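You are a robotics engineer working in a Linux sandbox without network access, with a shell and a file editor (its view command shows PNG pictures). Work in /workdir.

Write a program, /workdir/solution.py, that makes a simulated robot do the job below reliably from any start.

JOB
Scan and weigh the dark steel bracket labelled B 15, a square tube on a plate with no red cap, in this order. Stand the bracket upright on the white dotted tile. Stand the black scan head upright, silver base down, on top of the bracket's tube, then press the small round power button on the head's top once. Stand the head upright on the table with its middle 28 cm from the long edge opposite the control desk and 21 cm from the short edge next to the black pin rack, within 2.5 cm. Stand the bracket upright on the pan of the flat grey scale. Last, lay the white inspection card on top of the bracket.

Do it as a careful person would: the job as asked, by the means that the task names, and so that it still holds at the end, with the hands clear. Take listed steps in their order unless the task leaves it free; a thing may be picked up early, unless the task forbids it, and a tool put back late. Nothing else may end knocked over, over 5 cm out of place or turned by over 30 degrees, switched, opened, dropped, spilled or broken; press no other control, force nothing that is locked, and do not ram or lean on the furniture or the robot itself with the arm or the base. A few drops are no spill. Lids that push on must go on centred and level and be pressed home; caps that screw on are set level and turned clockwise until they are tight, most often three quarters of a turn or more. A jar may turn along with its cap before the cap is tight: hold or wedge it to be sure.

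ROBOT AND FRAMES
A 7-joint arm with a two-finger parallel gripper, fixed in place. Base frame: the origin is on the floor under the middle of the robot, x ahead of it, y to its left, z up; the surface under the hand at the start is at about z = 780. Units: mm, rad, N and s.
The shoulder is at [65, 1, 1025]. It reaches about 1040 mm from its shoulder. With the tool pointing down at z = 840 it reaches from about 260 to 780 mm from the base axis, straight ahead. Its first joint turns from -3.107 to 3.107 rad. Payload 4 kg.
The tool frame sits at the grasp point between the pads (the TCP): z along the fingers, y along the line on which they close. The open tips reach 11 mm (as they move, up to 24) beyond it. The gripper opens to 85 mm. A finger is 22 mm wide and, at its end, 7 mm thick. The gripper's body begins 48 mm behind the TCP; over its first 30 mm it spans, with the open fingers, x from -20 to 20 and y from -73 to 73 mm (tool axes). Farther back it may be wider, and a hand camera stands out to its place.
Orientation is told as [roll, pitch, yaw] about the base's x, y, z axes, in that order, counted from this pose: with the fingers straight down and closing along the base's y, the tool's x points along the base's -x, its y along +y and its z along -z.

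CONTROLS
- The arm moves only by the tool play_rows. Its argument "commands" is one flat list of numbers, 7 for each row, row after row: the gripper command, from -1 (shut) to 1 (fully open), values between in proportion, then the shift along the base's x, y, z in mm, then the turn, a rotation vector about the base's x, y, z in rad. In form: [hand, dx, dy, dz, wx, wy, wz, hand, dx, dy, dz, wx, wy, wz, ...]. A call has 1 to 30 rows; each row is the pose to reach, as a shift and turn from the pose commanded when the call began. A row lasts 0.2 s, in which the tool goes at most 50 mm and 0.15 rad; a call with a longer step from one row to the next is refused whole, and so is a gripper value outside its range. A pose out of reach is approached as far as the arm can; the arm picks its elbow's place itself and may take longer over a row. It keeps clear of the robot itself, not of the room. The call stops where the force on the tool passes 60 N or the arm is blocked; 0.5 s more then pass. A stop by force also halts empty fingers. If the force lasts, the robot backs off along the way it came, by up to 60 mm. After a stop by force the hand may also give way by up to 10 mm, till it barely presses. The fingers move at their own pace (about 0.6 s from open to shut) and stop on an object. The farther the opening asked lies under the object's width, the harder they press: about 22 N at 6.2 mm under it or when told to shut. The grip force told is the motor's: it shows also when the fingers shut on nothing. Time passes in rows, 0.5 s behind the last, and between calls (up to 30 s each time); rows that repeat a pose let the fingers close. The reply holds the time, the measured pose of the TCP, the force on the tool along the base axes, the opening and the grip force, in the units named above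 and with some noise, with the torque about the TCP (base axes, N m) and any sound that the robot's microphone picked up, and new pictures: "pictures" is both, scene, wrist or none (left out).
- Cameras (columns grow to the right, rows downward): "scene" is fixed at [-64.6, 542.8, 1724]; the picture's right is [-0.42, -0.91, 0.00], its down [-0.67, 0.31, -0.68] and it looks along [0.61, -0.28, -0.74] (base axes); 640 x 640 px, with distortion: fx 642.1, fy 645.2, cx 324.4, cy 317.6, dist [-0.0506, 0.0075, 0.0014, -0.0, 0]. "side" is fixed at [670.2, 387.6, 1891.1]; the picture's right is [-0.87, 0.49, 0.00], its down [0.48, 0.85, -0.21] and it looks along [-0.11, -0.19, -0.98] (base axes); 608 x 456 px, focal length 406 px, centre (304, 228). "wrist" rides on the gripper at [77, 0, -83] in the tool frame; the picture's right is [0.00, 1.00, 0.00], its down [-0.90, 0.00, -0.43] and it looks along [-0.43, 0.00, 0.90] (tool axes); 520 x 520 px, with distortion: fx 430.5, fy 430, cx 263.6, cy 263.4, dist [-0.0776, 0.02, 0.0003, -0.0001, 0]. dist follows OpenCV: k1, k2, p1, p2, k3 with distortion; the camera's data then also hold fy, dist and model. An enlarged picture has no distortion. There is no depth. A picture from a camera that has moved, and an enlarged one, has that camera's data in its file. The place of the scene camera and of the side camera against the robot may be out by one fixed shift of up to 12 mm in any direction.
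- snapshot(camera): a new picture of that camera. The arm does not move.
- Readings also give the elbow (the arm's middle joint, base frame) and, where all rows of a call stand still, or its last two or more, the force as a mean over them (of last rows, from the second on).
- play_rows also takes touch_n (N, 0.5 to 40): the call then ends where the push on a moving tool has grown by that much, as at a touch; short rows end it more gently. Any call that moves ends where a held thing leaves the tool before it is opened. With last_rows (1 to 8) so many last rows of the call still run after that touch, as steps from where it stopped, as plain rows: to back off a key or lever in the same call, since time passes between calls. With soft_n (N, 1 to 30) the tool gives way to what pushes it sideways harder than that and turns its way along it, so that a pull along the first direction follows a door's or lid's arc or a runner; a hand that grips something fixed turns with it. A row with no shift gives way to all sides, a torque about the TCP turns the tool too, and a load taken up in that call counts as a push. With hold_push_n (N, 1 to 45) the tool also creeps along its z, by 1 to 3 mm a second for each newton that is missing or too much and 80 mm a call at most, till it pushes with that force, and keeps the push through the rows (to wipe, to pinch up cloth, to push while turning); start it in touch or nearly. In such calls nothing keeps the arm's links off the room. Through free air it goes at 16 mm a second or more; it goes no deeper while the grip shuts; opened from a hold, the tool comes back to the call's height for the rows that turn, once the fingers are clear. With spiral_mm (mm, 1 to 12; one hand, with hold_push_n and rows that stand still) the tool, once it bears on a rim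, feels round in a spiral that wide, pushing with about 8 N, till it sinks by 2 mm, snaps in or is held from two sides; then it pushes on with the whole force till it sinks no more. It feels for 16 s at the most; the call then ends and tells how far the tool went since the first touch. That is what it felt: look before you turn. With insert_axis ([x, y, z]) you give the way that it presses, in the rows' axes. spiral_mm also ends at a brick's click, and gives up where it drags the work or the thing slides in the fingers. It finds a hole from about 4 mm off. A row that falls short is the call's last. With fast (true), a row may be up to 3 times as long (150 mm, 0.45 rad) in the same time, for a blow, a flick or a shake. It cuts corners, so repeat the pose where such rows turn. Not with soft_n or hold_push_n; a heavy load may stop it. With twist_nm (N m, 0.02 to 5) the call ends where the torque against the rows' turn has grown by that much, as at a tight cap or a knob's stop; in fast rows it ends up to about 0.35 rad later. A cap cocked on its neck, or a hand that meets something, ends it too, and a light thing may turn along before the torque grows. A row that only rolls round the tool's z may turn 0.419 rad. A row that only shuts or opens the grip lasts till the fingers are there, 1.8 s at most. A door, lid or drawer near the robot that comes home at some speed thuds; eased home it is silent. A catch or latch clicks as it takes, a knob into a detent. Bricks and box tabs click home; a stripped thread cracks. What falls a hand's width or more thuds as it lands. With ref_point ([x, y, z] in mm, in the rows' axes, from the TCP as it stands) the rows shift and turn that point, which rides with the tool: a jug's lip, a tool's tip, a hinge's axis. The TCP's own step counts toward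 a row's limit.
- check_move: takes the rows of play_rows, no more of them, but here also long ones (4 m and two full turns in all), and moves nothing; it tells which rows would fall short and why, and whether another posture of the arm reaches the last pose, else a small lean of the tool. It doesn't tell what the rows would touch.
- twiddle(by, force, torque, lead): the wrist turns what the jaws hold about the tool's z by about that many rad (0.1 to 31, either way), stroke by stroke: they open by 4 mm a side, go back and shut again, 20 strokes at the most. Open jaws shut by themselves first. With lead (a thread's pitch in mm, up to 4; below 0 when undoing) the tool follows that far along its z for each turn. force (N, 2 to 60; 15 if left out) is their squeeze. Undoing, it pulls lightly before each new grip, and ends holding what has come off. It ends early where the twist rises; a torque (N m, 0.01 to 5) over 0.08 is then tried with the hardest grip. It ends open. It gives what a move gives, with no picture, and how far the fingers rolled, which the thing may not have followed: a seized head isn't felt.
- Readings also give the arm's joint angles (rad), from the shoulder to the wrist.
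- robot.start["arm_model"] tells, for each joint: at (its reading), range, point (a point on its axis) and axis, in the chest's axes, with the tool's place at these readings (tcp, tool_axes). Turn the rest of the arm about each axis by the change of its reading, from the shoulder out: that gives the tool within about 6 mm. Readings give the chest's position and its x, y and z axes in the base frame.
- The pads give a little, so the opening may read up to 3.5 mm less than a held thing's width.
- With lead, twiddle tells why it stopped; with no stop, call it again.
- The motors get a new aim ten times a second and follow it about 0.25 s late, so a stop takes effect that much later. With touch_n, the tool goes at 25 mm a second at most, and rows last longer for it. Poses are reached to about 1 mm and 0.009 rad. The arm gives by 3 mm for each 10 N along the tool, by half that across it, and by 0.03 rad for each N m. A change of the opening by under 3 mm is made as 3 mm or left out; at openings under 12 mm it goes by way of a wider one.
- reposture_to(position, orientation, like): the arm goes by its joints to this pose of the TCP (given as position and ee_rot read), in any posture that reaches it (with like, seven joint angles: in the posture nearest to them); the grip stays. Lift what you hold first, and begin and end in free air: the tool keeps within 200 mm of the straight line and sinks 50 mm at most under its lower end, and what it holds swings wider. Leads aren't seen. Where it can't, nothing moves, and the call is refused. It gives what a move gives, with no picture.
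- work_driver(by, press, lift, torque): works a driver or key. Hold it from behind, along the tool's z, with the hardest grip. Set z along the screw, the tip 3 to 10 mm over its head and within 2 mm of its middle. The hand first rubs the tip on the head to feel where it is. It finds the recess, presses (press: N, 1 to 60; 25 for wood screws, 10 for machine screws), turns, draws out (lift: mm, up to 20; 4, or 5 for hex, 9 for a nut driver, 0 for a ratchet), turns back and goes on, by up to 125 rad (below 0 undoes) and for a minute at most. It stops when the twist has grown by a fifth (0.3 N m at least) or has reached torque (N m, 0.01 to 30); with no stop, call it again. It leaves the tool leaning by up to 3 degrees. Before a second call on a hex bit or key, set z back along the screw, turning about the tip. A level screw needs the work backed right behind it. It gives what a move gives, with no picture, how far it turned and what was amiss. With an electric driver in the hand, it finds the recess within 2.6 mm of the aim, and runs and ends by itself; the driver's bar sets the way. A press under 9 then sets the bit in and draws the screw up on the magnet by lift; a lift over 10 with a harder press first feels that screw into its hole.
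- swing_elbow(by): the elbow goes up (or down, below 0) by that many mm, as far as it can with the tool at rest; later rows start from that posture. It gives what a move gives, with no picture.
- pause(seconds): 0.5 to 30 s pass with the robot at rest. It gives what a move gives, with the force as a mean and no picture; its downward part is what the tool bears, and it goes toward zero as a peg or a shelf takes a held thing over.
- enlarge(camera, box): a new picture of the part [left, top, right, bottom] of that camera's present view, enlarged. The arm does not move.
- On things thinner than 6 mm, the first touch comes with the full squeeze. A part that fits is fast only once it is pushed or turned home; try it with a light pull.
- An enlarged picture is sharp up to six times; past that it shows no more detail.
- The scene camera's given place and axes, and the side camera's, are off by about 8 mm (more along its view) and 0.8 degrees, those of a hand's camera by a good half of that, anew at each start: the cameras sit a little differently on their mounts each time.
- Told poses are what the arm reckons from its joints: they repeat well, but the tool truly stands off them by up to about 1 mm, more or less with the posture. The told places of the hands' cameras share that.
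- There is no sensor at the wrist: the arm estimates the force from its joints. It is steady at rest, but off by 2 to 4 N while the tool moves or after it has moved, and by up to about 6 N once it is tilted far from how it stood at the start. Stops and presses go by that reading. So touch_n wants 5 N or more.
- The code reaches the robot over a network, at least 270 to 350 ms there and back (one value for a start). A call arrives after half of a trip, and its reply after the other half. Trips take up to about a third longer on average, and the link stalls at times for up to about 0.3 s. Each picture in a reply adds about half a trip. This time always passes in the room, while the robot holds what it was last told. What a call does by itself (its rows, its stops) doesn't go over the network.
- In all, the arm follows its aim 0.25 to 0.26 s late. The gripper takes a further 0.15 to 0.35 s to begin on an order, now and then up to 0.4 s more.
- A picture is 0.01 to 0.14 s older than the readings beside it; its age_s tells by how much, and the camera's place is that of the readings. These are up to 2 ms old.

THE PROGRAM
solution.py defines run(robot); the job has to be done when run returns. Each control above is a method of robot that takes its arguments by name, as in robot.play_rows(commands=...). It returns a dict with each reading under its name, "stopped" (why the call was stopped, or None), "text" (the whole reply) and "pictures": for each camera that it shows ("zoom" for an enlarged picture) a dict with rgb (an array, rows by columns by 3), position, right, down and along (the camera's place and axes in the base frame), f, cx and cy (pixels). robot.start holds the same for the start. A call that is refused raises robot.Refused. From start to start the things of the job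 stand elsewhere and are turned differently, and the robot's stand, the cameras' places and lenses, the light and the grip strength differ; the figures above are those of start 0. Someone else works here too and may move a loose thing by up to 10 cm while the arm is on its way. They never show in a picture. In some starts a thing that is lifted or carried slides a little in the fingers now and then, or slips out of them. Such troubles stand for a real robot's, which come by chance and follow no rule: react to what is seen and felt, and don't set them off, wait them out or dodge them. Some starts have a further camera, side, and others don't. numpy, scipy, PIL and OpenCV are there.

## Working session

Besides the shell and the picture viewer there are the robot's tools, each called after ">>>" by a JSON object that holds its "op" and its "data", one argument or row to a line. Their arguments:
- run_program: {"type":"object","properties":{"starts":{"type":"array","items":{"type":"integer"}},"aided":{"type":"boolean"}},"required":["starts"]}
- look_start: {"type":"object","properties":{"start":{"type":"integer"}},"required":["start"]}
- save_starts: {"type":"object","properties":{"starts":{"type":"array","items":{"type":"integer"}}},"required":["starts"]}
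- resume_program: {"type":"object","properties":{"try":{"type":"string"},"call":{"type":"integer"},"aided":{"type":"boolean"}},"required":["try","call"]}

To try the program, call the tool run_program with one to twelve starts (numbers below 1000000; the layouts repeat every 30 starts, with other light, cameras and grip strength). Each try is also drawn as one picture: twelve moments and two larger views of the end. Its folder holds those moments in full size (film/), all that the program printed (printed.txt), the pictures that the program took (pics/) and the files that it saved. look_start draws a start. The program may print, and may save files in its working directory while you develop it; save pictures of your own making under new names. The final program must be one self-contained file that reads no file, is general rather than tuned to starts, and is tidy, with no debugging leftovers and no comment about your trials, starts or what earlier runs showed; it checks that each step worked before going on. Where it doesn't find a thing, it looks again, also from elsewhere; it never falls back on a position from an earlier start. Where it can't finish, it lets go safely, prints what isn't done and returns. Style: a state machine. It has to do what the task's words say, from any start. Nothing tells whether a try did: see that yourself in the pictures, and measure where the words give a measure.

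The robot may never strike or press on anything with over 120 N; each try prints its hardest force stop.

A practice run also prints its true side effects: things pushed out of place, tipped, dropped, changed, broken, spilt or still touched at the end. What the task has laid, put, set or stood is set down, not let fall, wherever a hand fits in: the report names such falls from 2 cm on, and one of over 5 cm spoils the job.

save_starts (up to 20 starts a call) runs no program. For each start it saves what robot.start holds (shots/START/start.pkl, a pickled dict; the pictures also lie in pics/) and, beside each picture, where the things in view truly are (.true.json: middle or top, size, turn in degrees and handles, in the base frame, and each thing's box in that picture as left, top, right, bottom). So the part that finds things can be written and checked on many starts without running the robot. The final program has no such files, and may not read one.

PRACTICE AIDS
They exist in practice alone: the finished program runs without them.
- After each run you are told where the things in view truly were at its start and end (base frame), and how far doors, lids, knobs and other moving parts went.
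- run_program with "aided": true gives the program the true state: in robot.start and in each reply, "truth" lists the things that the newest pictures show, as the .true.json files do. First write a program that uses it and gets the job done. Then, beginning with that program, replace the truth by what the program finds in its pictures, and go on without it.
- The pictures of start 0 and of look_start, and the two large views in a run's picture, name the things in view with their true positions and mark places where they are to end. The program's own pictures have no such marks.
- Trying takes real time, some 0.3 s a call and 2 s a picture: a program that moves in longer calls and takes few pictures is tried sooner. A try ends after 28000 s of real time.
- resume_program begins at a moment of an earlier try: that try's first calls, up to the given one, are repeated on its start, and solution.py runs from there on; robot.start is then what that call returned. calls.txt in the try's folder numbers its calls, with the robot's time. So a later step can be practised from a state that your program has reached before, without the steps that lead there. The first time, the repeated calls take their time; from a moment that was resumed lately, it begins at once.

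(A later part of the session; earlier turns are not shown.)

View /tmp/a.png

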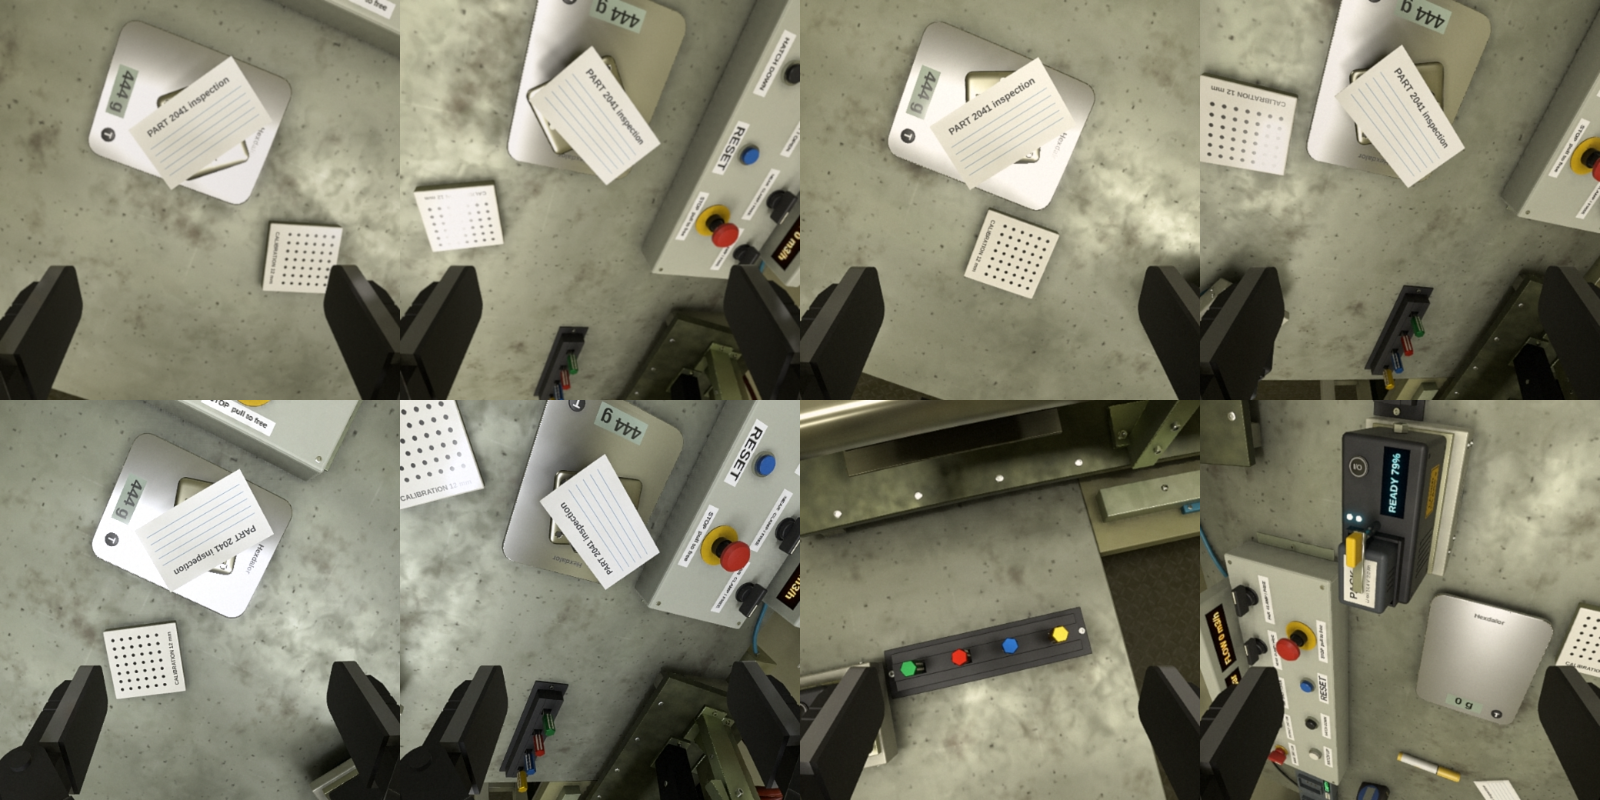

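>>> {"op": "run_program", "data": {
  "starts": [92,93,95,96,97,98,99,100,102,103,104,105],
  "aided": true
}}

```text
start 92: the program ran to its end; ended at 541 s after 212 calls; force stops 0; side effects: none; picture: runs/017_start92/film.png
truly, at the start (base frame, mm): welded bracket middle [305.0, 55.0, 815.0], turned 114.0 degrees; calibration tile middle [521.0, 180.0, 788.0], turned 94.0 degrees; black scan head middle [716.0, -22.0, 868.0], turned -90.0 degrees; scan head power button middle [735.0, -70.0, 923.0], slid to -0.0 (shut 0.0, open 2.0); welding table top top [665.0, 340.0, 780.0], turned 180.0 degrees; parts scale pan top [700.0, 186.0, 798.0], turned 180.0 degrees; index card middle [562.0, 502.0, 781.0], turned 144.0 degrees; battery pack middle [716.0, 16.0, 939.0], turned -90.0 degrees; pack catch lever middle [716.0, -11.0, 964.0], turned to 0.0 degrees (shut 0.0, open 90.0); parts scale tare button middle [645.0, 290.0, 799.0], slid to -0.0 (shut 0.0, open 2.0); parts scale middle [700.0, 204.0, 789.0], turned 180.0 degrees
truly, at the end (base frame, mm): welded bracket middle [694.0, 187.0, 833.0], turned 174.0 degrees; calibration tile middle [521.0, 180.0, 788.0], turned 94.0 degrees; black scan head middle [501.0, -118.0, 868.0], turned -150.0 degrees; scan head power button middle [469.0, -159.0, 923.0], slid to -0.0 (shut 0.0, open 2.0); welding table top top [665.0, 340.0, 780.0], turned 180.0 degrees; parts scale pan top [700.0, 186.0, 798.0], turned 180.0 degrees; index card middle [701.0, 187.0, 869.0], turned 144.0 degrees; pack catch lever middle [511.0, -113.0, 964.0], turned to 0.0 degrees (shut 0.0, open 90.0); battery pack middle [534.0, -100.0, 939.0], turned -150.0 degrees; large go gauge pin middle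 [805.0, -80.0, 817.0], turned 180.0 degrees; large no-go gauge pin middle [805.0, -134.0, 817.0], turned -160.0 degrees; medium go gauge pin middle [805.0, -187.0, 817.0], turned -140.0 degrees
truly, parts that move: scan head power button slides from 0 (shut) to 2 (open) mm: -0 at the start, -0 to 1.4 on the way, -0 at the end; pack catch lever turns from 0 (shut) to 90 (open) degrees: 0 at the start, 0 to 0 on the way, 0 at the end; parts scale tare button slides from 0 (shut) to 2 (open) mm: -0 at the start, -0 to -0 on the way, -0 at the end; emergency stop button slides from 0 (shut) to 8 (open) mm: 0 at the start, 0 to 0 on the way, 0 at the end; near clamp arm turns from 0 (shut) to 55 (open) degrees: -0.3 at the start, -0.3 to -0.3 on the way, -0.3 at the end; reset button slides from 0 (shut) to 4 (open) mm: -0 at the start, -0 to -0 on the way, -0 at the end; far clamp lever turns from 0 (shut) to 90 (open) degrees: 0 at the start, 0 to 0 on the way, 0 at the end; near clamp lever turns from 0 (shut) to 90 (open) degrees: 0 at the start, 0 to 0 on the way, 0 at the end
The job is done.

start 93: the program ran to its end; ended at 524 s after 201 calls; force stops 0; side effects: none; picture: runs/017_start93/film.png
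truly, at the start (base frame, mm): welded bracket middle [385.0, 89.0, 815.0], turned -62.0 degrees; calibration tile middle [371.0, 249.0, 788.0], turned 146.0 degrees; black scan head middle [783.0, 103.0, 868.0], turned -90.0 degrees; scan head power button middle [802.0, 55.0, 923.0], slid to -0.0 (shut 0.0, open 2.0); welding table top top [715.0, 390.0, 780.0], turned 180.0 degrees; parts scale pan top [711.0, 312.0, 798.0], turned 180.0 degrees; index card middle [535.0, 412.0, 781.0], turned 99.0 degrees
truly, at the end (base frame, mm): welded bracket middle [717.0, 306.0, 833.0], turned -61.0 degrees; calibration tile middle [371.0, 249.0, 788.0], turned 146.0 degrees; black scan head middle [552.0, -68.0, 868.0], turned -120.0 degrees; scan head power button middle [544.0, -120.0, 923.0], slid to -0.0 (shut 0.0, open 2.0); welding table top top [715.0, 390.0, 780.0], turned 180.0 degrees; parts scale pan top [711.0, 312.0, 798.0], turned 180.0 degrees; index card middle [711.0, 314.0, 869.0], turned -34.0 degrees; pack catch lever middle [557.0, -59.0, 964.0], turned to 0.0 degrees (shut 0.0, open 90.0); battery pack middle [571.0, -35.0, 939.0], turned -120.0 degrees; large go gauge pin middle [855.0, -30.0, 817.0], turned 180.0 degrees; large no-go gauge pin middle [855.0, -84.0, 817.0], turned -160.0 degrees
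truly, parts that move: scan head power button slides from 0 (shut) to 2 (open) mm: -0 at the start, -0 to 1.5 on the way, -0 at the end; parts scale tare button slides from 0 (shut) to 2 (open) mm: -0 at the start, -0 to -0 on the way, -0 at the end; pack catch lever turns from 0 (shut) to 90 (open) degrees: 0 at the start, 0 to 0 on the way, 0 at the end; emergency stop button slides from 0 (shut) to 8 (open) mm: 0 at the start, 0 to 0 on the way, 0 at the end; reset button slides from 0 (shut) to 4 (open) mm: -0 at the start, -0 to -0 on the way, -0 at the end; far clamp lever turns from 0 (shut) to 90 (open) degrees: 0 at the start, 0 to 0 on the way, 0 at the end; hatch down button slides from 0 (shut) to 4 (open) mm: -0 at the start, -0 to -0 on the way, -0 at the end; near clamp lever turns from 0 (shut) to 90 (open) degrees: 0 at the start, 0 to 0 on the way, 0 at the end
The job is done.

start 95: the program ran to its end; ended at 540 s after 199 calls; force stops 0; side effects: none; picture: runs/017_start95/film.png
truly, at the start (base frame, mm): welded bracket middle [508.0, -88.0, 815.0], turned 111.0 degrees; calibration tile middle [266.0, 182.0, 788.0], turned -100.0 degrees; black scan head middle [583.0, 101.0, 868.0], turned -90.0 degrees; scan head power button middle [602.0, 53.0, 923.0], slid to -0.0 (shut 0.0, open 2.0); welding table top top [665.0, 390.0, 780.0], turned 180.0 degrees; parts scale pan top [648.0, 312.0, 798.0], turned 180.0 degrees; index card middle [478.0, 289.0, 781.0], turned -13.0 degrees; pack catch lever middle [583.0, 112.0, 964.0], turned to 0.0 degrees (shut 0.0, open 90.0); battery pack middle [583.0, 139.0, 939.0], turned -90.0 degrees
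truly, at the end (base frame, mm): welded bracket middle [655.0, 319.0, 833.0], turned 51.0 degrees; calibration tile middle [266.0, 182.0, 788.0], turned -100.0 degrees; black scan head middle [502.0, -69.0, 868.0], turned -91.0 degrees; scan head power button middle [520.0, -117.0, 923.0], slid to -0.0 (shut 0.0, open 2.0); welding table top top [665.0, 390.0, 780.0], turned 180.0 degrees; parts scale pan top [648.0, 312.0, 798.0], turned 180.0 degrees; index card middle [648.0, 312.0, 869.0], turned -36.0 degrees; pack catch lever middle [502.0, -58.0, 964.0], turned to 0.0 degrees (shut 0.0, open 90.0); battery pack middle [502.0, -31.0, 939.0], turned -91.0 degrees; large go gauge pin middle [805.0, -30.0, 817.0], turned 180.0 degrees; large no-go gauge pin middle [805.0, -84.0, 817.0], turned -160.0 degrees; medium go gauge pin middle [805.0, -137.0, 817.0], turned -140.0 degrees
truly, parts that move: scan head power button slides from 0 (shut) to 2 (open) mm: -0 at the start, -0 to 1.4 on the way, -0 at the end; pack catch lever turns from 0 (shut) to 90 (open) degrees: 0 at the start, 0 to 0 on the way, 0 at the end; parts scale tare button slides from 0 (shut) to 2 (open) mm: -0 at the start, -0 to -0 on the way, -0 at the end; hatch down button slides from 0 (shut) to 4 (open) mm: -0 at the start, -0 to -0 on the way, -0 at the end; hatch up button slides from 0 (shut) to 4 (open) mm: -0 at the start, -0 to -0 on the way, -0 at the end; reset button slides from 0 (shut) to 4 (open) mm: -0 at the start, -0 to -0 on the way, -0 at the end; extraction switch turns from 0 (shut) to 90 (open) degrees: 0 at the start, 0 to 0 on the way, 0 at the end; air supply valve turns from 0 (shut) to 90 (open) degrees: 90 at the start, 90 to 90 on the way, 90 at the end
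Could not stand the bracket on the scale: the arm has no way to get there.
The job is done.

start 96: the program ran to its end; ended at 540 s after 207 calls; force stops 0; side effects: none; picture: runs/017_start96/film.png
truly, at the start (base frame, mm): welded bracket middle [404.0, 55.0, 815.0], turned -135.0 degrees; calibration tile middle [342.0, 301.0, 788.0], turned -33.0 degrees; black scan head middle [579.0, 78.0, 868.0], turned -90.0 degrees; scan head power button middle [598.0, 30.0, 923.0], slid to -0.0 (shut 0.0, open 2.0); welding table top top [715.0, 440.0, 780.0], turned 180.0 degrees; parts scale pan top [634.0, 362.0, 798.0], turned 180.0 degrees; index card middle [604.0, 552.0, 781.0], turned -180.0 degrees; pack catch lever middle [579.0, 89.0, 964.0], turned to 0.0 degrees (shut 0.0, open 90.0); battery pack middle [579.0, 116.0, 939.0], turned -90.0 degrees
truly, at the end (base frame, mm): welded bracket middle [626.0, 357.0, 833.0], turned -135.0 degrees; calibration tile middle [342.0, 301.0, 788.0], turned -33.0 degrees; black scan head middle [553.0, -21.0, 868.0], turned -91.0 degrees; scan head power button middle [571.0, -69.0, 923.0], slid to -0.0 (shut 0.0, open 2.0); welding table top top [715.0, 440.0, 780.0], turned 180.0 degrees; parts scale pan top [634.0, 362.0, 798.0], turned 180.0 degrees; index card middle [630.0, 365.0, 869.0], turned 144.0 degrees; pack catch lever middle [553.0, -10.0, 964.0], turned to 0.0 degrees (shut 0.0, open 90.0); battery pack middle [553.0, 17.0, 939.0], turned -91.0 degrees; large go gauge pin middle [855.0, 20.0, 817.0], turned 180.0 degrees; large no-go gauge pin middle [855.0, -34.0, 817.0], turned -160.0 degrees
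truly, parts that move: scan head power button slides from 0 (shut) to 2 (open) mm: -0 at the start, -0 to 1.5 on the way, -0 at the end; pack catch lever turns from 0 (shut) to 90 (open) degrees: 0 at the start, 0 to 0 on the way, 0 at the end; parts scale tare button slides from 0 (shut) to 2 (open) mm: -0 at the start, -0 to -0 on the way, -0 at the end; emergency stop button slides from 0 (shut) to 8 (open) mm: 0 at the start, 0 to 0 on the way, 0 at the end; reset button slides from 0 (shut) to 4 (open) mm: -0 at the start, -0 to -0 on the way, -0 at the end; hatch down button slides from 0 (shut) to 4 (open) mm: -0 at the start, -0 to -0 on the way, -0 at the end; air supply valve turns from 0 (shut) to 90 (open) degrees: 90 at the start, 90 to 90 on the way, 90 at the end; near clamp lever turns from 0 (shut) to 90 (open) degrees: 0 at the start, 0 to 0 on the way, 0 at the end
The job is done.

start 97: the program ran to its end; ended at 495 s after 196 calls; force stops 0; side effects: none; picture: runs/017_start97/film.png
truly, at the start (base frame, mm): welded bracket middle [427.0, 69.0, 815.0], turned -40.0 degrees; calibration tile middle [508.0, 288.0, 788.0], turned 63.0 degrees; black scan head middle [666.0, 82.0, 868.0], turned -90.0 degrees; scan head power button middle [685.0, 34.0, 923.0], slid to -0.0 (shut 0.0, open 2.0); welding table top top [665.0, 440.0, 780.0], turned 180.0 degrees; parts scale pan top [700.0, 291.0, 798.0], turned 180.0 degrees; index card middle [562.0, 515.0, 781.0], turned 49.0 degrees
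truly, at the end (base frame, mm): welded bracket middle [708.0, 285.0, 833.0], turned -41.0 degrees; calibration tile middle [508.0, 288.0, 788.0], turned 63.0 degrees; black scan head middle [500.0, -20.0, 868.0], turned -90.0 degrees; scan head power button middle [518.0, -69.0, 923.0], slid to -0.0 (shut 0.0, open 2.0); welding table top top [665.0, 440.0, 780.0], turned 180.0 degrees; parts scale pan top [700.0, 291.0, 798.0], turned 180.0 degrees; index card middle [701.0, 292.0, 869.0], turned -35.0 degrees; pack catch lever middle [500.0, -9.0, 964.0], turned to 0.0 degrees (shut 0.0, open 90.0); battery pack middle [500.0, 18.0, 939.0], turned -90.0 degrees; large go gauge pin middle [805.0, 20.0, 817.0], turned 180.0 degrees; large no-go gauge pin middle [805.0, -34.0, 817.0], turned -160.0 degrees; medium go gauge pin middle [805.0, -87.0, 817.0], turned -140.0 degrees
truly, parts that move: scan head power button slides from 0 (shut) to 2 (open) mm: -0 at the start, -0 to 1.5 on the way, -0 at the end; pack catch lever turns from 0 (shut) to 90 (open) degrees: 0 at the start, 0 to 0 on the way, 0 at the end; parts scale tare button slides from 0 (shut) to 2 (open) mm: -0 at the start, -0 to -0 on the way, -0 at the end; emergency stop button slides from 0 (shut) to 8 (open) mm: 0 at the start, 0 to 0 on the way, 0 at the end; near clamp arm turns from 0 (shut) to 55 (open) degrees: -0.3 at the start, -0.3 to -0.3 on the way, -0.3 at the end; far clamp lever turns from 0 (shut) to 90 (open) degrees: 0 at the start, 0 to 0 on the way, 0 at the end; reset button slides from 0 (shut) to 4 (open) mm: -0 at the start, -0 to -0 on the way, -0 at the end; near clamp lever turns from 0 (shut) to 90 (open) degrees: 0 at the start, 0 to 0 on the way, 0 at the end
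The job is done.

start 98: the program ran to its end; ended at 598 s after 228 calls; force stops 0; side effects: none; picture: runs/017_start98/film.png
truly, at the start (base frame, mm): welded bracket middle [556.0, -40.0, 815.0], turned 19.0 degrees; calibration tile middle [504.0, 488.0, 788.0], turned -21.0 degrees; black scan head middle [747.0, -4.0, 868.0], turned -90.0 degrees; scan head power button middle [766.0, -53.0, 923.0], slid to -0.0 (shut 0.0, open 2.0); welding table top top [715.0, 390.0, 780.0], turned -180.0 degrees; parts scale pan top [750.0, 379.0, 798.0], turned -180.0 degrees; index card middle [576.0, 309.0, 781.0], turned -23.0 degrees; pack catch lever middle [747.0, 6.0, 964.0], turned to 0.0 degrees (shut 0.0, open 90.0); battery pack middle [747.0, 34.0, 939.0], turned -90.0 degrees
truly, at the end (base frame, mm): welded bracket middle [760.0, 384.0, 833.0], turned 21.0 degrees; calibration tile middle [504.0, 488.0, 788.0], turned -21.0 degrees; black scan head middle [552.0, -68.0, 868.0], turned -121.0 degrees; scan head power button middle [544.0, -120.0, 923.0], slid to -0.0 (shut 0.0, open 2.0); welding table top top [715.0, 390.0, 780.0], turned -180.0 degrees; parts scale pan top [750.0, 379.0, 798.0], turned -180.0 degrees; index card middle [751.0, 382.0, 869.0], turned -8.0 degrees; pack catch lever middle [558.0, -59.0, 964.0], turned to 0.0 degrees (shut 0.0, open 90.0); battery pack middle [571.0, -35.0, 939.0], turned -121.0 degrees; medium go gauge pin middle [855.0, -137.0, 817.0], turned -140.0 degrees; large no-go gauge pin middle [855.0, -83.0, 817.0], turned -160.0 degrees; small go gauge pin middle [855.0, -190.0, 817.0], turned -120.0 degrees; large go gauge pin middle [855.0, -30.0, 817.0], turned -180.0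 degrees
truly, parts that move: scan head power button slides from 0 (shut) to 2 (open) mm: -0 at the start, -0 to 1.5 on the way, -0 at the end; pack catch lever turns from 0 (shut) to 90 (open) degrees: 0 at the start, 0 to 0 on the way, 0 at the end; parts scale tare button slides from 0 (shut) to 2 (open) mm: -0 at the start, -0 to -0 on the way, -0 at the end; emergency stop button slides from 0 (shut) to 8 (open) mm: 0 at the start, 0 to 0 on the way, 0 at the end; reset button slides from 0 (shut) to 4 (open) mm: -0 at the start, -0 to -0 on the way, -0 at the end; near clamp arm turns from 0 (shut) to 55 (open) degrees: -0.3 at the start, -0.3 to -0.3 on the way, -0.3 at the end; hatch down button slides from 0 (shut) to 4 (open) mm: -0 at the start, -0 to -0 on the way, -0 at the end; near clamp lever turns from 0 (shut) to 90 (open) degrees: 0 at the start, 0 to 0 on the way, 0 at the end
Could not stand the bracket on the tile: the bracket is not where it was seen.
The job is done.

start 99: the program ran to its end; ended at 528 s after 199 calls; force stops 0; side effects: none; picture: runs/017_start99/film.png
truly, at the start (base frame, mm): welded bracket middle [349.0, -174.0, 815.0], turned -166.0 degrees; calibration tile middle [439.0, 423.0, 788.0], turned 105.0 degrees; black scan head middle [662.0, 10.0, 868.0], turned -90.0 degrees; scan head power button middle [681.0, -38.0, 923.0], slid to -0.0 (shut 0.0, open 2.0); welding table top top [665.0, 390.0, 780.0], turned 180.0 degrees; parts scale pan top [700.0, 230.0, 798.0], turned 180.0 degrees; index card middle [543.0, 603.0, 781.0], turned 113.0 degrees; pack catch lever middle [662.0, 21.0, 964.0], turned to 0.0 degrees (shut 0.0, open 90.0); battery pack middle [662.0, 48.0,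 939.0], turned -90.0 degrees
truly, at the end (base frame, mm): welded bracket middle [692.0, 231.0, 833.0], turned -168.0 degrees; calibration tile middle [439.0, 423.0, 788.0], turned 105.0 degrees; black scan head middle [502.0, -69.0, 868.0], turned -90.0 degrees; scan head power button middle [522.0, -118.0, 923.0], slid to -0.0 (shut 0.0, open 2.0); welding table top top [665.0, 390.0, 780.0], turned 180.0 degrees; parts scale pan top [700.0, 230.0, 798.0], turned 180.0 degrees; index card middle [701.0, 233.0, 869.0], turned -35.0 degrees; pack catch lever middle [502.0, -58.0, 964.0], turned to 0.0 degrees (shut 0.0, open 90.0); battery pack middle [502.0, -31.0, 939.0], turned -90.0 degrees; large go gauge pin middle [805.0, -30.0, 817.0], turned 180.0 degrees; large no-go gauge pin middle [805.0, -84.0, 817.0], turned -160.0 degrees; medium go gauge pin middle [805.0, -137.0, 817.0], turned -140.0 degrees
truly, parts that move: scan head power button slides from 0 (shut) to 2 (open) mm: -0 at the start, -0 to 1.5 on the way, -0 at the end; pack catch lever turns from 0 (shut) to 90 (open) degrees: 0 at the start, 0 to 0 on the way, 0 at the end; parts scale tare button slides from 0 (shut) to 2 (open) mm: -0 at the start, -0 to -0 on the way, -0 at the end; emergency stop button slides from 0 (shut) to 8 (open) mm: 0 at the start, 0 to 0 on the way, 0 at the end; near clamp arm turns from 0 (shut) to 55 (open) degrees: -0.3 at the start, -0.3 to -0.3 on the way, -0.3 at the end; reset button slides from 0 (shut) to 4 (open) mm: -0 at the start, -0 to -0 on the way, -0 at the end; near clamp lever turns from 0 (shut) to 90 (open) degrees: 0 at the start, 0 to 0 on the way, 0 at the end; far clamp lever turns from 0 (shut) to 90 (open) degrees: 0 at the start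, 0 to 0 on the way, 0 at the end
The job is done.

start 100: the program ran to its end; ended at 558 s after 205 calls; force stops 0; side effects: none; picture: runs/017_start100/film.png
truly, at the start (base frame, mm): welded bracket middle [365.0, -81.0, 815.0], turned 108.0 degrees; calibration tile middle [291.0, 159.0, 788.0], turned 84.0 degrees; black scan head middle [656.0, 68.0, 868.0], turned -90.0 degrees; scan head power button middle [675.0, 20.0, 923.0], slid to -0.0 (shut 0.0, open 2.0); welding table top top [665.0, 340.0, 780.0], turned 180.0 degrees; parts scale pan top [627.0, 262.0, 798.0], turned 180.0 degrees; index card middle [494.0, 475.0, 781.0], turned -140.0 degrees; pack catch lever middle [656.0, 79.0, 964.0], turned to 0.0 degrees (shut 0.0, open 90.0); battery pack middle [656.0, 106.0, 939.0], turned -90.0 degrees
truly, at the end (base frame, mm): welded bracket middle [623.0, 270.0, 833.0], turned 107.0 degrees; calibration tile middle [291.0, 159.0, 788.0], turned 84.0 degrees; black scan head middle [501.0, -118.0, 868.0], turned -120.0 degrees; scan head power button middle [493.0, -169.0, 923.0], slid to -0.0 (shut 0.0, open 2.0); welding table top top [665.0, 340.0, 780.0], turned 180.0 degrees; parts scale pan top [627.0, 262.0, 798.0], turned 180.0 degrees; index card middle [625.0, 263.0, 869.0], turned 145.0 degrees; pack catch lever middle [507.0, -108.0, 964.0], turned to 0.0 degrees (shut 0.0, open 90.0); battery pack middle [520.0, -85.0, 939.0], turned -120.0 degrees; medium go gauge pin middle [805.0, -187.0, 817.0], turned -140.0 degrees; large no-go gauge pin middle [805.0, -134.0, 817.0], turned -160.0 degrees; small go gauge pin middle [805.0, -240.0, 817.0], turned -120.0 degrees; large go gauge pin middle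 [805.0, -80.0, 817.0], turned 180.0 degrees
truly, parts that move: scan head power button slides from 0 (shut) to 2 (open) mm: -0 at the start, -0 to 1.4 on the way, -0 at the end; pack catch lever turns from 0 (shut) to 90 (open) degrees: 0 at the start, 0 to 0 on the way, 0 at the end; parts scale tare button slides from 0 (shut) to 2 (open) mm: -0 at the start, -0 to -0 on the way, -0 at the end; emergency stop button slides from 0 (shut) to 8 (open) mm: 0 at the start, 0 to 0 on the way, 0 at the end; reset button slides from 0 (shut) to 4 (open) mm: -0 at the start, -0 to -0 on the way, -0 at the end; far clamp lever turns from 0 (shut) to 90 (open) degrees: 0 at the start, 0 to 0 on the way, 0 at the end; hatch down button slides from 0 (shut) to 4 (open) mm: -0 at the start, -0 to -0 on the way, -0 at the end; near clamp lever turns from 0 (shut) to 90 (open) degrees: 0 at the start, 0 to 0 on the way, 0 at the end
The job is done.

start 102: the program ran to its end; ended at 439 s after 164 calls; force stops 0; side effects: none; picture: runs/017_start102/film.png
truly, at the start (base frame, mm): welded bracket middle [306.0, 407.0, 815.0], turned 16.0 degrees; calibration tile middle [457.0, 321.0, 788.0], turned -46.0 degrees; black scan head middle [718.0, 88.0, 868.0], turned -90.0 degrees; scan head power button middle [737.0, 40.0, 923.0], slid to -0.0 (shut 0.0, open 2.0); welding table top top [665.0, 440.0, 780.0], turned 180.0 degrees; parts scale pan top [700.0, 484.0, 798.0], turned 180.0 degrees; index card middle [477.0, 758.0, 781.0], turned -29.0 degrees; pack catch lever middle [718.0, 99.0, 964.0], turned to 0.0 degrees (shut 0.0, open 90.0); battery pack middle [718.0, 126.0, 939.0], turned -90.0 degrees
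truly, at the end (base frame, mm): welded bracket middle [464.0, 323.0, 831.0], turned 17.0 degrees; calibration tile middle [457.0, 321.0, 788.0], turned -46.0 degrees; black scan head middle [719.0, 74.0, 868.0], turned -91.0 degrees; scan head power button middle [737.0, 25.0, 923.0], slid to -0.0 (shut 0.0, open 2.0); welding table top top [665.0, 440.0, 780.0], turned 180.0 degrees; parts scale pan top [700.0, 484.0, 798.0], turned 180.0 degrees; index card middle [477.0, 758.0, 781.0], turned -29.0 degrees; pack catch lever middle [719.0, 85.0, 964.0], turned to 0.0 degrees (shut 0.0, open 90.0); battery pack middle [720.0, 112.0, 939.0], turned -91.0 degrees; large go gauge pin middle [805.0, 20.0, 817.0], turned 180.0 degrees; large no-go gauge pin middle [805.0, -34.0, 817.0], turned -160.0 degrees; medium go gauge pin middle [805.0, -87.0, 817.0], turned -140.0 degrees; small go gauge pin middle [805.0, -140.0, 817.0], turned -120.0 degrees; near clamp arm middle [1042.0, 37.0, 1130.0], turned to -0.3 degrees (shut 0.0, open 55.0); emergency stop button middle [920.0, 385.0, 870.0], slid to 0.0 (shut 0.0, open 8.0)
truly, parts that move: scan head power button slides from 0 (shut) to 2 (open) mm: -0 at the start, -0 to -0 on the way, -0 at the end; pack catch lever turns from 0 (shut) to 90 (open) degrees: 0 at the start, 0 to 0 on the way, 0 at the end; parts scale tare button slides from 0 (shut) to 2 (open) mm: -0 at the start, -0 to -0 on the way, -0 at the end; emergency stop button slides from 0 (shut) to 8 (open) mm: 0 at the start, 0 to 0 on the way, 0 at the end; near clamp arm turns from 0 (shut) to 55 (open) degrees: -0.3 at the start, -0.3 to -0.3 on the way, -0.3 at the end; reset button slides from 0 (shut) to 4 (open) mm: -0 at the start, -0 to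 -0 on the way, -0 at the end; hatch down button slides from 0 (shut) to 4 (open) mm: -0 at the start, -0 to -0 on the way, -0 at the end; near clamp lever turns from 0 (shut) to 90 (open) degrees: 0 at the start, 0 to 0 on the way, 0 at the end
Could not slide the scan head to where the arm can lift it: there is nothing to set it on.
Could not slide the scan head to where the arm can lift it: there is nothing to set it on.
Could not slide the scan head to where the arm can lift it: there is nothing to set it on.
Could not slide the scan head to where the arm can lift it: there is nothing to set it on.
Could not slide the scan head to where the arm can lift it: there is nothing to set it on.
Could not slide the scan head to where the arm can lift it: there is nothing to set it on.
Not done:

start 103: the program ran to its end; ended at 694 s after 257 calls; force stops 0; side effects: none; picture: runs/017_start103/film.png
truly, at the start (base frame, mm): welded bracket middle [347.0, 203.0, 815.0], turned 170.0 degrees; calibration tile middle [510.0, 113.0, 788.0], turned 68.0 degrees; black scan head middle [734.0, -8.0, 868.0], turned -90.0 degrees; scan head power button middle [753.0, -56.0, 923.0], slid to -0.0 (shut 0.0, open 2.0); welding table top top [715.0, 390.0, 780.0], turned 180.0 degrees; parts scale pan top [750.0, 250.0, 798.0], turned 180.0 degrees; index card middle [537.0, 340.0, 781.0], turned 24.0 degrees
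truly, at the end (base frame, mm): welded bracket middle [747.0, 252.0, 833.0], turned 171.0 degrees; calibration tile middle [510.0, 113.0, 788.0], turned 68.0 degrees; black scan head middle [552.0, -69.0, 868.0], turned -150.0 degrees; scan head power button middle [519.0, -110.0, 923.0], slid to -0.0 (shut 0.0, open 2.0); welding table top top [715.0, 390.0, 780.0], turned 180.0 degrees; parts scale pan top [750.0, 250.0, 798.0], turned 180.0 degrees; index card middle [292.0, 674.0, 781.0], turned 25.0 degrees
truly, parts that move: scan head power button slides from 0 (shut) to 2 (open) mm: -0 at the start, -0 to 1.4 on the way, -0 at the end; pack catch lever turns from 0 (shut) to 90 (open) degrees: 0 at the start, 0 to 0 on the way, 0 at the end; parts scale tare button slides from 0 (shut) to 2 (open) mm: -0 at the start, -0 to -0 on the way, -0 at the end; near clamp arm turns from 0 (shut) to 55 (open) degrees: -0.3 at the start, -0.3 to -0.3 on the way, -0.3 at the end; emergency stop button slides from 0 (shut) to 8 (open) mm: 0 at the start, 0 to 0 on the way, 0 at the end; reset button slides from 0 (shut) to 4 (open) mm: -0 at the start, -0 to -0 on the way, -0 at the end; far clamp lever turns from 0 (shut) to 90 (open) degrees: 0 at the start, 0 to 0 on the way, 0 at the end; near clamp lever turns from 0 (shut) to 90 (open) degrees: 0 at the start, 0 to 0 on the way, 0 at the end
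Could not slide the card over the table's edge: the arm has no way to get there.
Could not slide the card over the table's edge: the arm has no way to get there.
Could not slide the card over the table's edge: the arm has no way to get there.
Could not slide the card over the table's edge: the arm has no way to get there.
Could not lay the card on the bracket: the card does not stand out over the table's edge.
Could not lay the card on the bracket: the card does not stand out over the table's edge.
Not done:

start 104: the program ran to its end; ended at 552 s after 210 calls; force stops 0; side effects: none; picture: runs/017_start104/film.png
truly, at the start (base frame, mm): welded bracket middle [328.0, -86.0, 815.0], turned -85.0 degrees; calibration tile middle [383.0, 247.0, 788.0], turned 179.0 degrees; black scan head middle [685.0, -8.0, 868.0], turned -90.0 degrees; scan head power button middle [704.0, -56.0, 923.0], slid to -0.0 (shut 0.0, open 2.0); welding table top top [715.0, 340.0, 780.0], turned 180.0 degrees; parts scale pan top [652.0, 262.0, 798.0], turned 180.0 degrees; index card middle [527.0, 505.0, 781.0], turned 69.0 degrees; pack catch lever middle [685.0, 3.0, 964.0], turned to 0.0 degrees (shut 0.0, open 90.0); battery pack middle [685.0, 30.0, 939.0], turned -90.0 degrees; parts scale middle [652.0, 280.0, 789.0], turned 180.0 degrees; parts scale tare button middle [597.0, 366.0, 799.0], slid to -0.0 (shut 0.0, open 2.0)
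truly, at the end (base frame, mm): welded bracket middle [655.0, 255.0, 833.0], turned -71.0 degrees; calibration tile middle [383.0, 247.0, 788.0], turned 179.0 degrees; black scan head middle [550.0, -119.0, 868.0], turned -151.0 degrees; scan head power button middle [517.0, -159.0, 923.0], slid to -0.0 (shut 0.0, open 2.0); welding table top top [715.0, 340.0, 780.0], turned 180.0 degrees; parts scale pan top [652.0, 262.0, 798.0], turned 180.0 degrees; index card middle [648.0, 264.0, 869.0], turned -35.0 degrees; pack catch lever middle [559.0, -114.0, 964.0], turned to 0.0 degrees (shut 0.0, open 90.0); battery pack middle [583.0, -100.0, 939.0], turned -151.0 degrees; large go gauge pin middle [855.0, -80.0, 817.0], turned 180.0 degrees; large no-go gauge pin middle [855.0, -134.0, 817.0], turned -160.0 degrees
truly, parts that move: scan head power button slides from 0 (shut) to 2 (open) mm: -0 at the start, -0 to 1.5 on the way, -0 at the end; pack catch lever turns from 0 (shut) to 90 (open) degrees: 0 at the start, 0 to 0 on the way, 0 at the end; parts scale tare button slides from 0 (shut) to 2 (open) mm: -0 at the start, -0 to -0 on the way, -0 at the end; near clamp arm turns from 0 (shut) to 55 (open) degrees: -0.3 at the start, -0.3 to -0.3 on the way, -0.3 at the end; emergency stop button slides from 0 (shut) to 8 (open) mm: 0 at the start, 0 to 0 on the way, 0 at the end; reset button slides from 0 (shut) to 4 (open) mm: -0 at the start, -0 to -0 on the way, -0 at the end; hatch down button slides from 0 (shut) to 4 (open) mm: -0 at the start, -0 to -0 on the way, -0 at the end; hatch up button slides from 0 (shut) to 4 (open) mm: -0 at the start, -0 to -0 on the way, -0 at the end
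Could not stand the bracket on the tile: a move was cut short (stopped in row 14: the held thing left the tool
Could not stand the bracket on the tile: the bracket is not where it was seen.
The job is done.

start 105: the program ran to its end; ended at 516 s after 192 calls; force stops 0; side effects: none; picture: runs/017_start105/film.png
truly, at the start (base frame, mm): welded bracket middle [357.0, 186.0, 815.0], turned -81.0 degrees; calibration tile middle [382.0, 366.0, 788.0], turned -47.0 degrees; black scan head middle [754.0, 163.0, 868.0], turned -90.0 degrees; scan head power button middle [773.0, 115.0, 923.0], slid to -0.0 (shut 0.0, open 2.0); welding table top top [715.0, 440.0, 780.0], turned 180.0 degrees; parts scale pan top [633.0, 362.0, 798.0], turned 180.0 degrees; index card middle [611.0, 594.0, 781.0], turned -159.0 degrees; pack catch lever middle [754.0, 174.0, 964.0], turned to 0.0 degrees (shut 0.0, open 90.0)
truly, at the end (base frame, mm): welded bracket middle [635.0, 356.0, 833.0], turned -81.0 degrees; calibration tile middle [382.0, 366.0, 788.0], turned -47.0 degrees; black scan head middle [552.0, -21.0, 868.0], turned -90.0 degrees; scan head power button middle [571.0, -70.0, 923.0], slid to -0.0 (shut 0.0, open 2.0); welding table top top [715.0, 440.0, 780.0], turned 180.0 degrees; parts scale pan top [633.0, 362.0, 798.0], turned 180.0 degrees; index card middle [633.0, 365.0, 869.0], turned 145.0 degrees; pack catch lever middle [552.0, -10.0, 964.0], turned to 0.0 degrees (shut 0.0, open 90.0); battery pack middle [552.0, 17.0, 939.0], turned -90.0 degrees; large go gauge pin middle [855.0, 20.0, 817.0], turned 180.0 degrees; large no-go gauge pin middle [855.0, -34.0, 817.0], turned -160.0 degrees; medium go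 gauge pin middle [855.0, -87.0, 817.0], turned -140.0 degrees
truly, parts that move: scan head power button slides from 0 (shut) to 2 (open) mm: -0 at the start, -0 to 1.5 on the way, -0 at the end; pack catch lever turns from 0 (shut) to 90 (open) degrees: 0 at the start, 0 to 0 on the way, 0 at the end; parts scale tare button slides from 0 (shut) to 2 (open) mm: -0 at the start, -0 to -0 on the way, -0 at the end; near clamp arm turns from 0 (shut) to 55 (open) degrees: -0.3 at the start, -0.3 to -0.3 on the way, -0.3 at the end; emergency stop button slides from 0 (shut) to 8 (open) mm: 0 at the start, 0 to 0 on the way, 0 at the end; reset button slides from 0 (shut) to 4 (open) mm: -0 at the start, -0 to -0 on the way, -0 at the end; far clamp lever turns from 0 (shut) to 90 (open) degrees: 0 at the start, 0 to 0 on the way, 0 at the end; hatch down button slides from 0 (shut) to 4 (open) mm: -0 at the start, -0 to -0 on the way, -0 at the end
The job is done.
```

```bash
cd /workdir; python3 dev/log.py 17 | grep -v 'MOUNT' | awk '!/start102/ || 1' | cut -c1-200 | grep -v 'final_check   SIGHT card MISSED' | head -90; grep -h MOUNT runs/017*/log.txt | cut -c1-110;  grep -h TABLE runs/017*/log.txt | cut -c1-110
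```

```text
== 017_start100
  TABLE [ 220.6 -327.7  779.9] -0.08 [ 220. -330.  780.]
bracket_to_tile   SIGHT bracket [292.3 159.6 797.9] err [0.7 0.9 1.9] -0.4 ['0.49', '0.39', '0.39']
head_to_bracket   SIGHT scan head [287.5 163.5 867.9] err [-0.5  0.5  1.9] -0.4 ['0.37', '0.37', '0.35']
press_button   SIGHT scan head [286.8 163.2 867.9] err [-1.2  0.2  1.9] -0.9 ['0.44', '0.44', '0.43']
press_button   SIGHT scan head [287.3 162.7 867.9] err [-0.7 -0.3  1.9] -0.8 ['0.39', '0.36', '0.36']
head_to_table   SIGHT scan head [287.5 163.1 867.9] err [-0.5  0.1  1.9] -0.0 ['0.39', '0.40', '0.39']
head_to_table   SIGHT scan head [287.4 163.3 867.9] err [-0.6  0.3  1.9] -0.2 ['0.32', '0.32', '0.34']
bracket_to_scale   SIGHT scale MISSED ['0.31']
bracket_to_scale   SIGHT scale MISSED ['0.30']
bracket_to_scale   SIGHT bracket [291.6 157.9 795.9] err [ 0.1 -0.7 -0.1] 0.7 ['0.39', '0.38']
bracket_to_scale   SIGHT bracket [292.  158.7 795.9] err [ 0.4  0.1 -0.1] -0.0 ['0.39', '0.49']
The job is done.
  confirm b0.73/0.1 h0.7/0.4 h0.35/0.6 b0.62/0.2
== 017_start102
  TABLE [ 219.6 -229.3  779.8] -0.17 [ 220. -230.  780.]
Could not slide the scan head to where the arm can lift it: there is nothing to set it on.
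Could not slide the scan head to where the arm can lift it: there is nothing to set it on.
Could not slide the scan head to where the arm can lift it: there is nothing to set it on.
Could not slide the scan head to where the arm can lift it: there is nothing to set it on.
Could not slide the scan head to where the arm can lift it: there is nothing to set it on.
Could not slide the scan head to where the arm can lift it: there is nothing to set it on.
Not done: stand the scan head on the bracket; press the power button; stand the scan head on its spot on the table; stand the bracket on the scale; slide the card over the table's edge; lay the card o
  confirm b0.69/0.2 h0.75/2.0 h0.72/1.9 h0.73/1.8 h0.7/2.0 h0.73/1.2 h0.73/0.4
== 017_start103
card_to_edge   SIGHT card MISSED ['0.36']
card_to_edge   SIGHT card MISSED ['0.36']
card_to_edge   SIGHT card MISSED ['0.34']
card_to_edge   SIGHT card [488.4  -3.6 779.3] err [  41.4 -521.6   -0.7] 1.2 ['0.53', '0.57']
card_to_edge   SIGHT card MISSED ['0.52']
card_to_edge   SIGHT card [554.5 -90.1 779.3] err [ 107.5 -608.1   -0.7] 0.8 ['0.57']
Could not slide the card over the table's edge: the arm has no way to get there.
card_to_edge   SIGHT card [490.2  20.6 779.3] err [  43.2 -497.4   -0.7] 1.5 ['0.67']
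card_to_edge   SIGHT card [561.2 -57.9 779.3] err [ 114.2 -575.9   -0.7] 1.3 ['0.49', '0.62']
Could not slide the card over the table's edge: the arm has no way to get there.
card_to_edge   SIGHT card [ 569.1 -129.   779.3] err [ 122.1 -647.    -0.7] 1.1 ['0.57']
Could not slide the card over the table's edge: the arm has no way to get there.
card_to_edge   SIGHT card [497.2 -34.8 779.3] err [  50.2 -552.8   -0.7] 0.6 ['0.71']
Could not slide the card over the table's edge: the arm has no way to get there.
card_to_edge   SIGHT card MISSED ['0.55']
card_to_edge   SIGHT card MISSED ['0.46']
Could not lay the card on the bracket: the card does not stand out over the table's edge.
Could not lay the card on the bracket: the card does not stand out over the table's edge.
Not done: slide the card over the table's edge; lay the card on the bracket; check the result
  confirm b0.69/1.9 h0.75/0.6 h0.73/0.2 h0.74/0.1 b0.76/0.2
== 017_start104
  TABLE [ 270.6 -328.7  780.7] -0.08 [ 270. -330.  780.]
bracket_to_tile  46 125s play 20  p[368.8, 160.2, 875.3] F[-0.8, -0.9, 2.9] op 0.0 19.4 ['stopped in row 14: the held thing left the tool; the commanded pose is']  [bracket (360.0, 117.0, 815.0, -72.0
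Could not stand the bracket on the tile: a move was cut short (stopped in row 14: the held thing left the tool; the commanded pose is now the measured one).
bracket_to_tile  59 160s play 8  p[357.7, 123.9, 878.7] F[-0.4, -1.7, 0.7] op 85.2 0.0   [bracket (365.0, 56.0, 815.0, -71.0, 0)]
Could not stand the bracket on the tile: the bracket is not where it was seen.
The job is done.
  confirm b0.63/0.9 b0.1/10.0 b0.66/0.1 h0.62/0.4 h0.57/1.0 b0.58/0.3
== 017_start105
bracket_to_scale   SIGHT bracket [382.6 364.8 796.3] err [ 0.9 -0.8  0.3] 0.8 ['0.51', '0.44']
The job is done.
  confirm b0.6/0.4 h0.72/1.8 h0.66/0.4 h0.57/0.4 b0.55/0.2
== 017_start92
survey   SIGHT scale MISSED ['0.37']
  TABLE [ 222.  -328.   780.2] 0.0 [ 220. -330.  780.]
head_to_bracket   SIGHT scan head [626.  -19.  780.2] err [-0.   2.   0.2] -0.1 ['0.41']
The job is done.
  confirm b0.66/1.2 h0.74/0.4 h0.65/0.6 h0.7/0.6 b0.57/1.1
== 017_start93
survey   SIGHT scale MISSED ['0.66', '0.27']
  TABLE [ 272.  -279.   780.7] 0.0 [ 270. -280.  780.]
head_to_bracket   SIGHT bracket [372.3 250.  796.7] err [-0.6  1.3  0.7] -0.1 ['0.44', '0.49']
head_to_bracket   SIGHT bracket [373.9 248.2 796.7] err [ 1.  -0.6  0.7] 1.0 ['0.47', '0.44']
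The job is done.
  confirm b0.69/0.1 h0.68/1.4 h0.71/0.4 h0.57/0.6 b0.7/0.1
== 017_start95
  TABLE [ 221. -277.  781.] 0.0 [ 220. -280.  780.]
head_to_bracket   SIGHT bracket [265.8 184.3 797. ] err [-0.7  2.1  1. ] -0.2 ['0.44', '0.47']
bracket_to_scale   SIGHT scale [998.5 900.6 781. ] err [350.5 570.6   1. ] -90.1 ['0.52', '0.46']
Could not stand the bracket on the scale: the arm has no way to get there.
The job is done.
  confirm b0.62/0.4 h0.74/1.7 h0.58/0.3 b0.61/0.3
== 017_start96
card_to_edge   SIGHT card MISSED ['0.53']
card_to_edge   SIGHT card MISSED ['0.45']
card_to_edge   SIGHT card MISSED ['0.51']
The job is done.
  confirm b0.69/0.4 h0.73/0.3 h0.55/0.2 b0.56/0.3
== 017_start97
survey   SIGHT scale MISSED ['0.60', '0.27']
survey   SIGHT scale MISSED ['0.27']
survey   SIGHT scale MISSED ['0.35']
  TABLE [ 219.8 -228.7  780.5] -0.08 [ 220. -230.  780.]
head_to_bracket  70 181s play 4  p[508.1, 292.2, 1016.2] F[0.0, -1.8, 2.6] op 85.2 0.0   [scan head (508.0, 292.0, 954.0, -90.0, 0)]
The job is done.
  MOUNT [ -0.7  -0.3 -11.8] [ 0.6 -0.4 -0.1] level 779.9485328575021 err [ 1.3 -0.  -0.1] -0.1
  MOUNT [ 2.  -0.1 -1. ] [0.1 0.1 0.2] level 779.8273546613 err [-0.5 -1.3 -0.2] -0.5
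  MOUNT [ 0.5  0.8 -6.1] [-0.3 -0.3  0. ] level 779.2617750917007 err [ 1.2 -0.3 -0.7] -0.2
  MOUNT [-1.6  2.  -7.1] [ 0.3 -0.2 -0.1] level 780.6816244632611 err [-0.   0.5  0.7] -0.3
  MOUNT [ 3.8  0.9 -1.4] [ 0.1 -0.3 -0.3] level 780.3168326585678 err [ 0.1 -1.1  0.3] 0.3
  MOUNT [  1.2   1.1 -10.2] [-0.1  0.3  0. ] level 780.1913643069987 err [1.1 0.2 0.2] 0.1
  MOUNT [ 0.7  3.7 -5. ] [-0.1  0.2 -0.3] level 780.6538885551369 err [0.8 0.5 0.7] -0.5
  MOUNT [-0.3 -0.1 -5.2] [ 0.  -0.8  0.3] level 780.9792988008054 err [-2.1 -0.2  1. ] 0.2
  MOUNT [ 1.2 -0.2 -4.8] [ 0.2 -0.5  0.3] level 779.9273359350329 err [ 0.3 -1.6 -0.1] -0.2
  MOUNT [ 1.7 -4.2  6.4] [0.  0.2 0. ] level 780.5230936280329 err [ 0.4 -0.9  0.5] 0.2
  MOUNT [-1.7  1.9  0. ] [ 0.2 -0.8  0.4] level 781.1066134811142 err [-0.5 -0.2  1.1] -0.2
  MOUNT [ 0.5  0.5 12.7] [ 0.   0.5 -0.1] level 780.7829869317464 err [1.8 0.3 0.8] 0.3
  TABLE [ 220.6 -327.7  779.9] -0.08814728355288569 [ 220. -330.  780.]
  TABLE [ 219.6 -229.3  779.8] -0.1762941498431574 [ 220. -230.  780.]
  TABLE [ 272.  -278.   779.3] 0.0 [ 270. -280.  780.]
  TABLE [ 270.6 -328.7  780.7] -0.08814728355288569 [ 270. -330.  780.]
  TABLE [ 272.  -230.   780.3] 0.0 [ 270. -230.  780.]
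  TABLE [ 222.  -328.   780.2] 0.0 [ 220. -330.  780.]
  TABLE [ 272.  -279.   780.7] 0.0 [ 270. -280.  780.]
  TABLE [ 221. -277.  781.] 0.0 [ 220. -280.  780.]
  TABLE [ 271.8 -229.7  779.9] -0.08814728355288569 [ 270. -230.  780.]
  TABLE [ 219.8 -228.7  780.5] -0.08814728355288569 [ 220. -230.  780.]
  TABLE [ 272.3 -278.3  781.1] 0.08814728355288569 [ 270. -280.  780.]
  TABLE [ 222.  -280.   780.8] 0.0 [ 220. -280.  780.]
```

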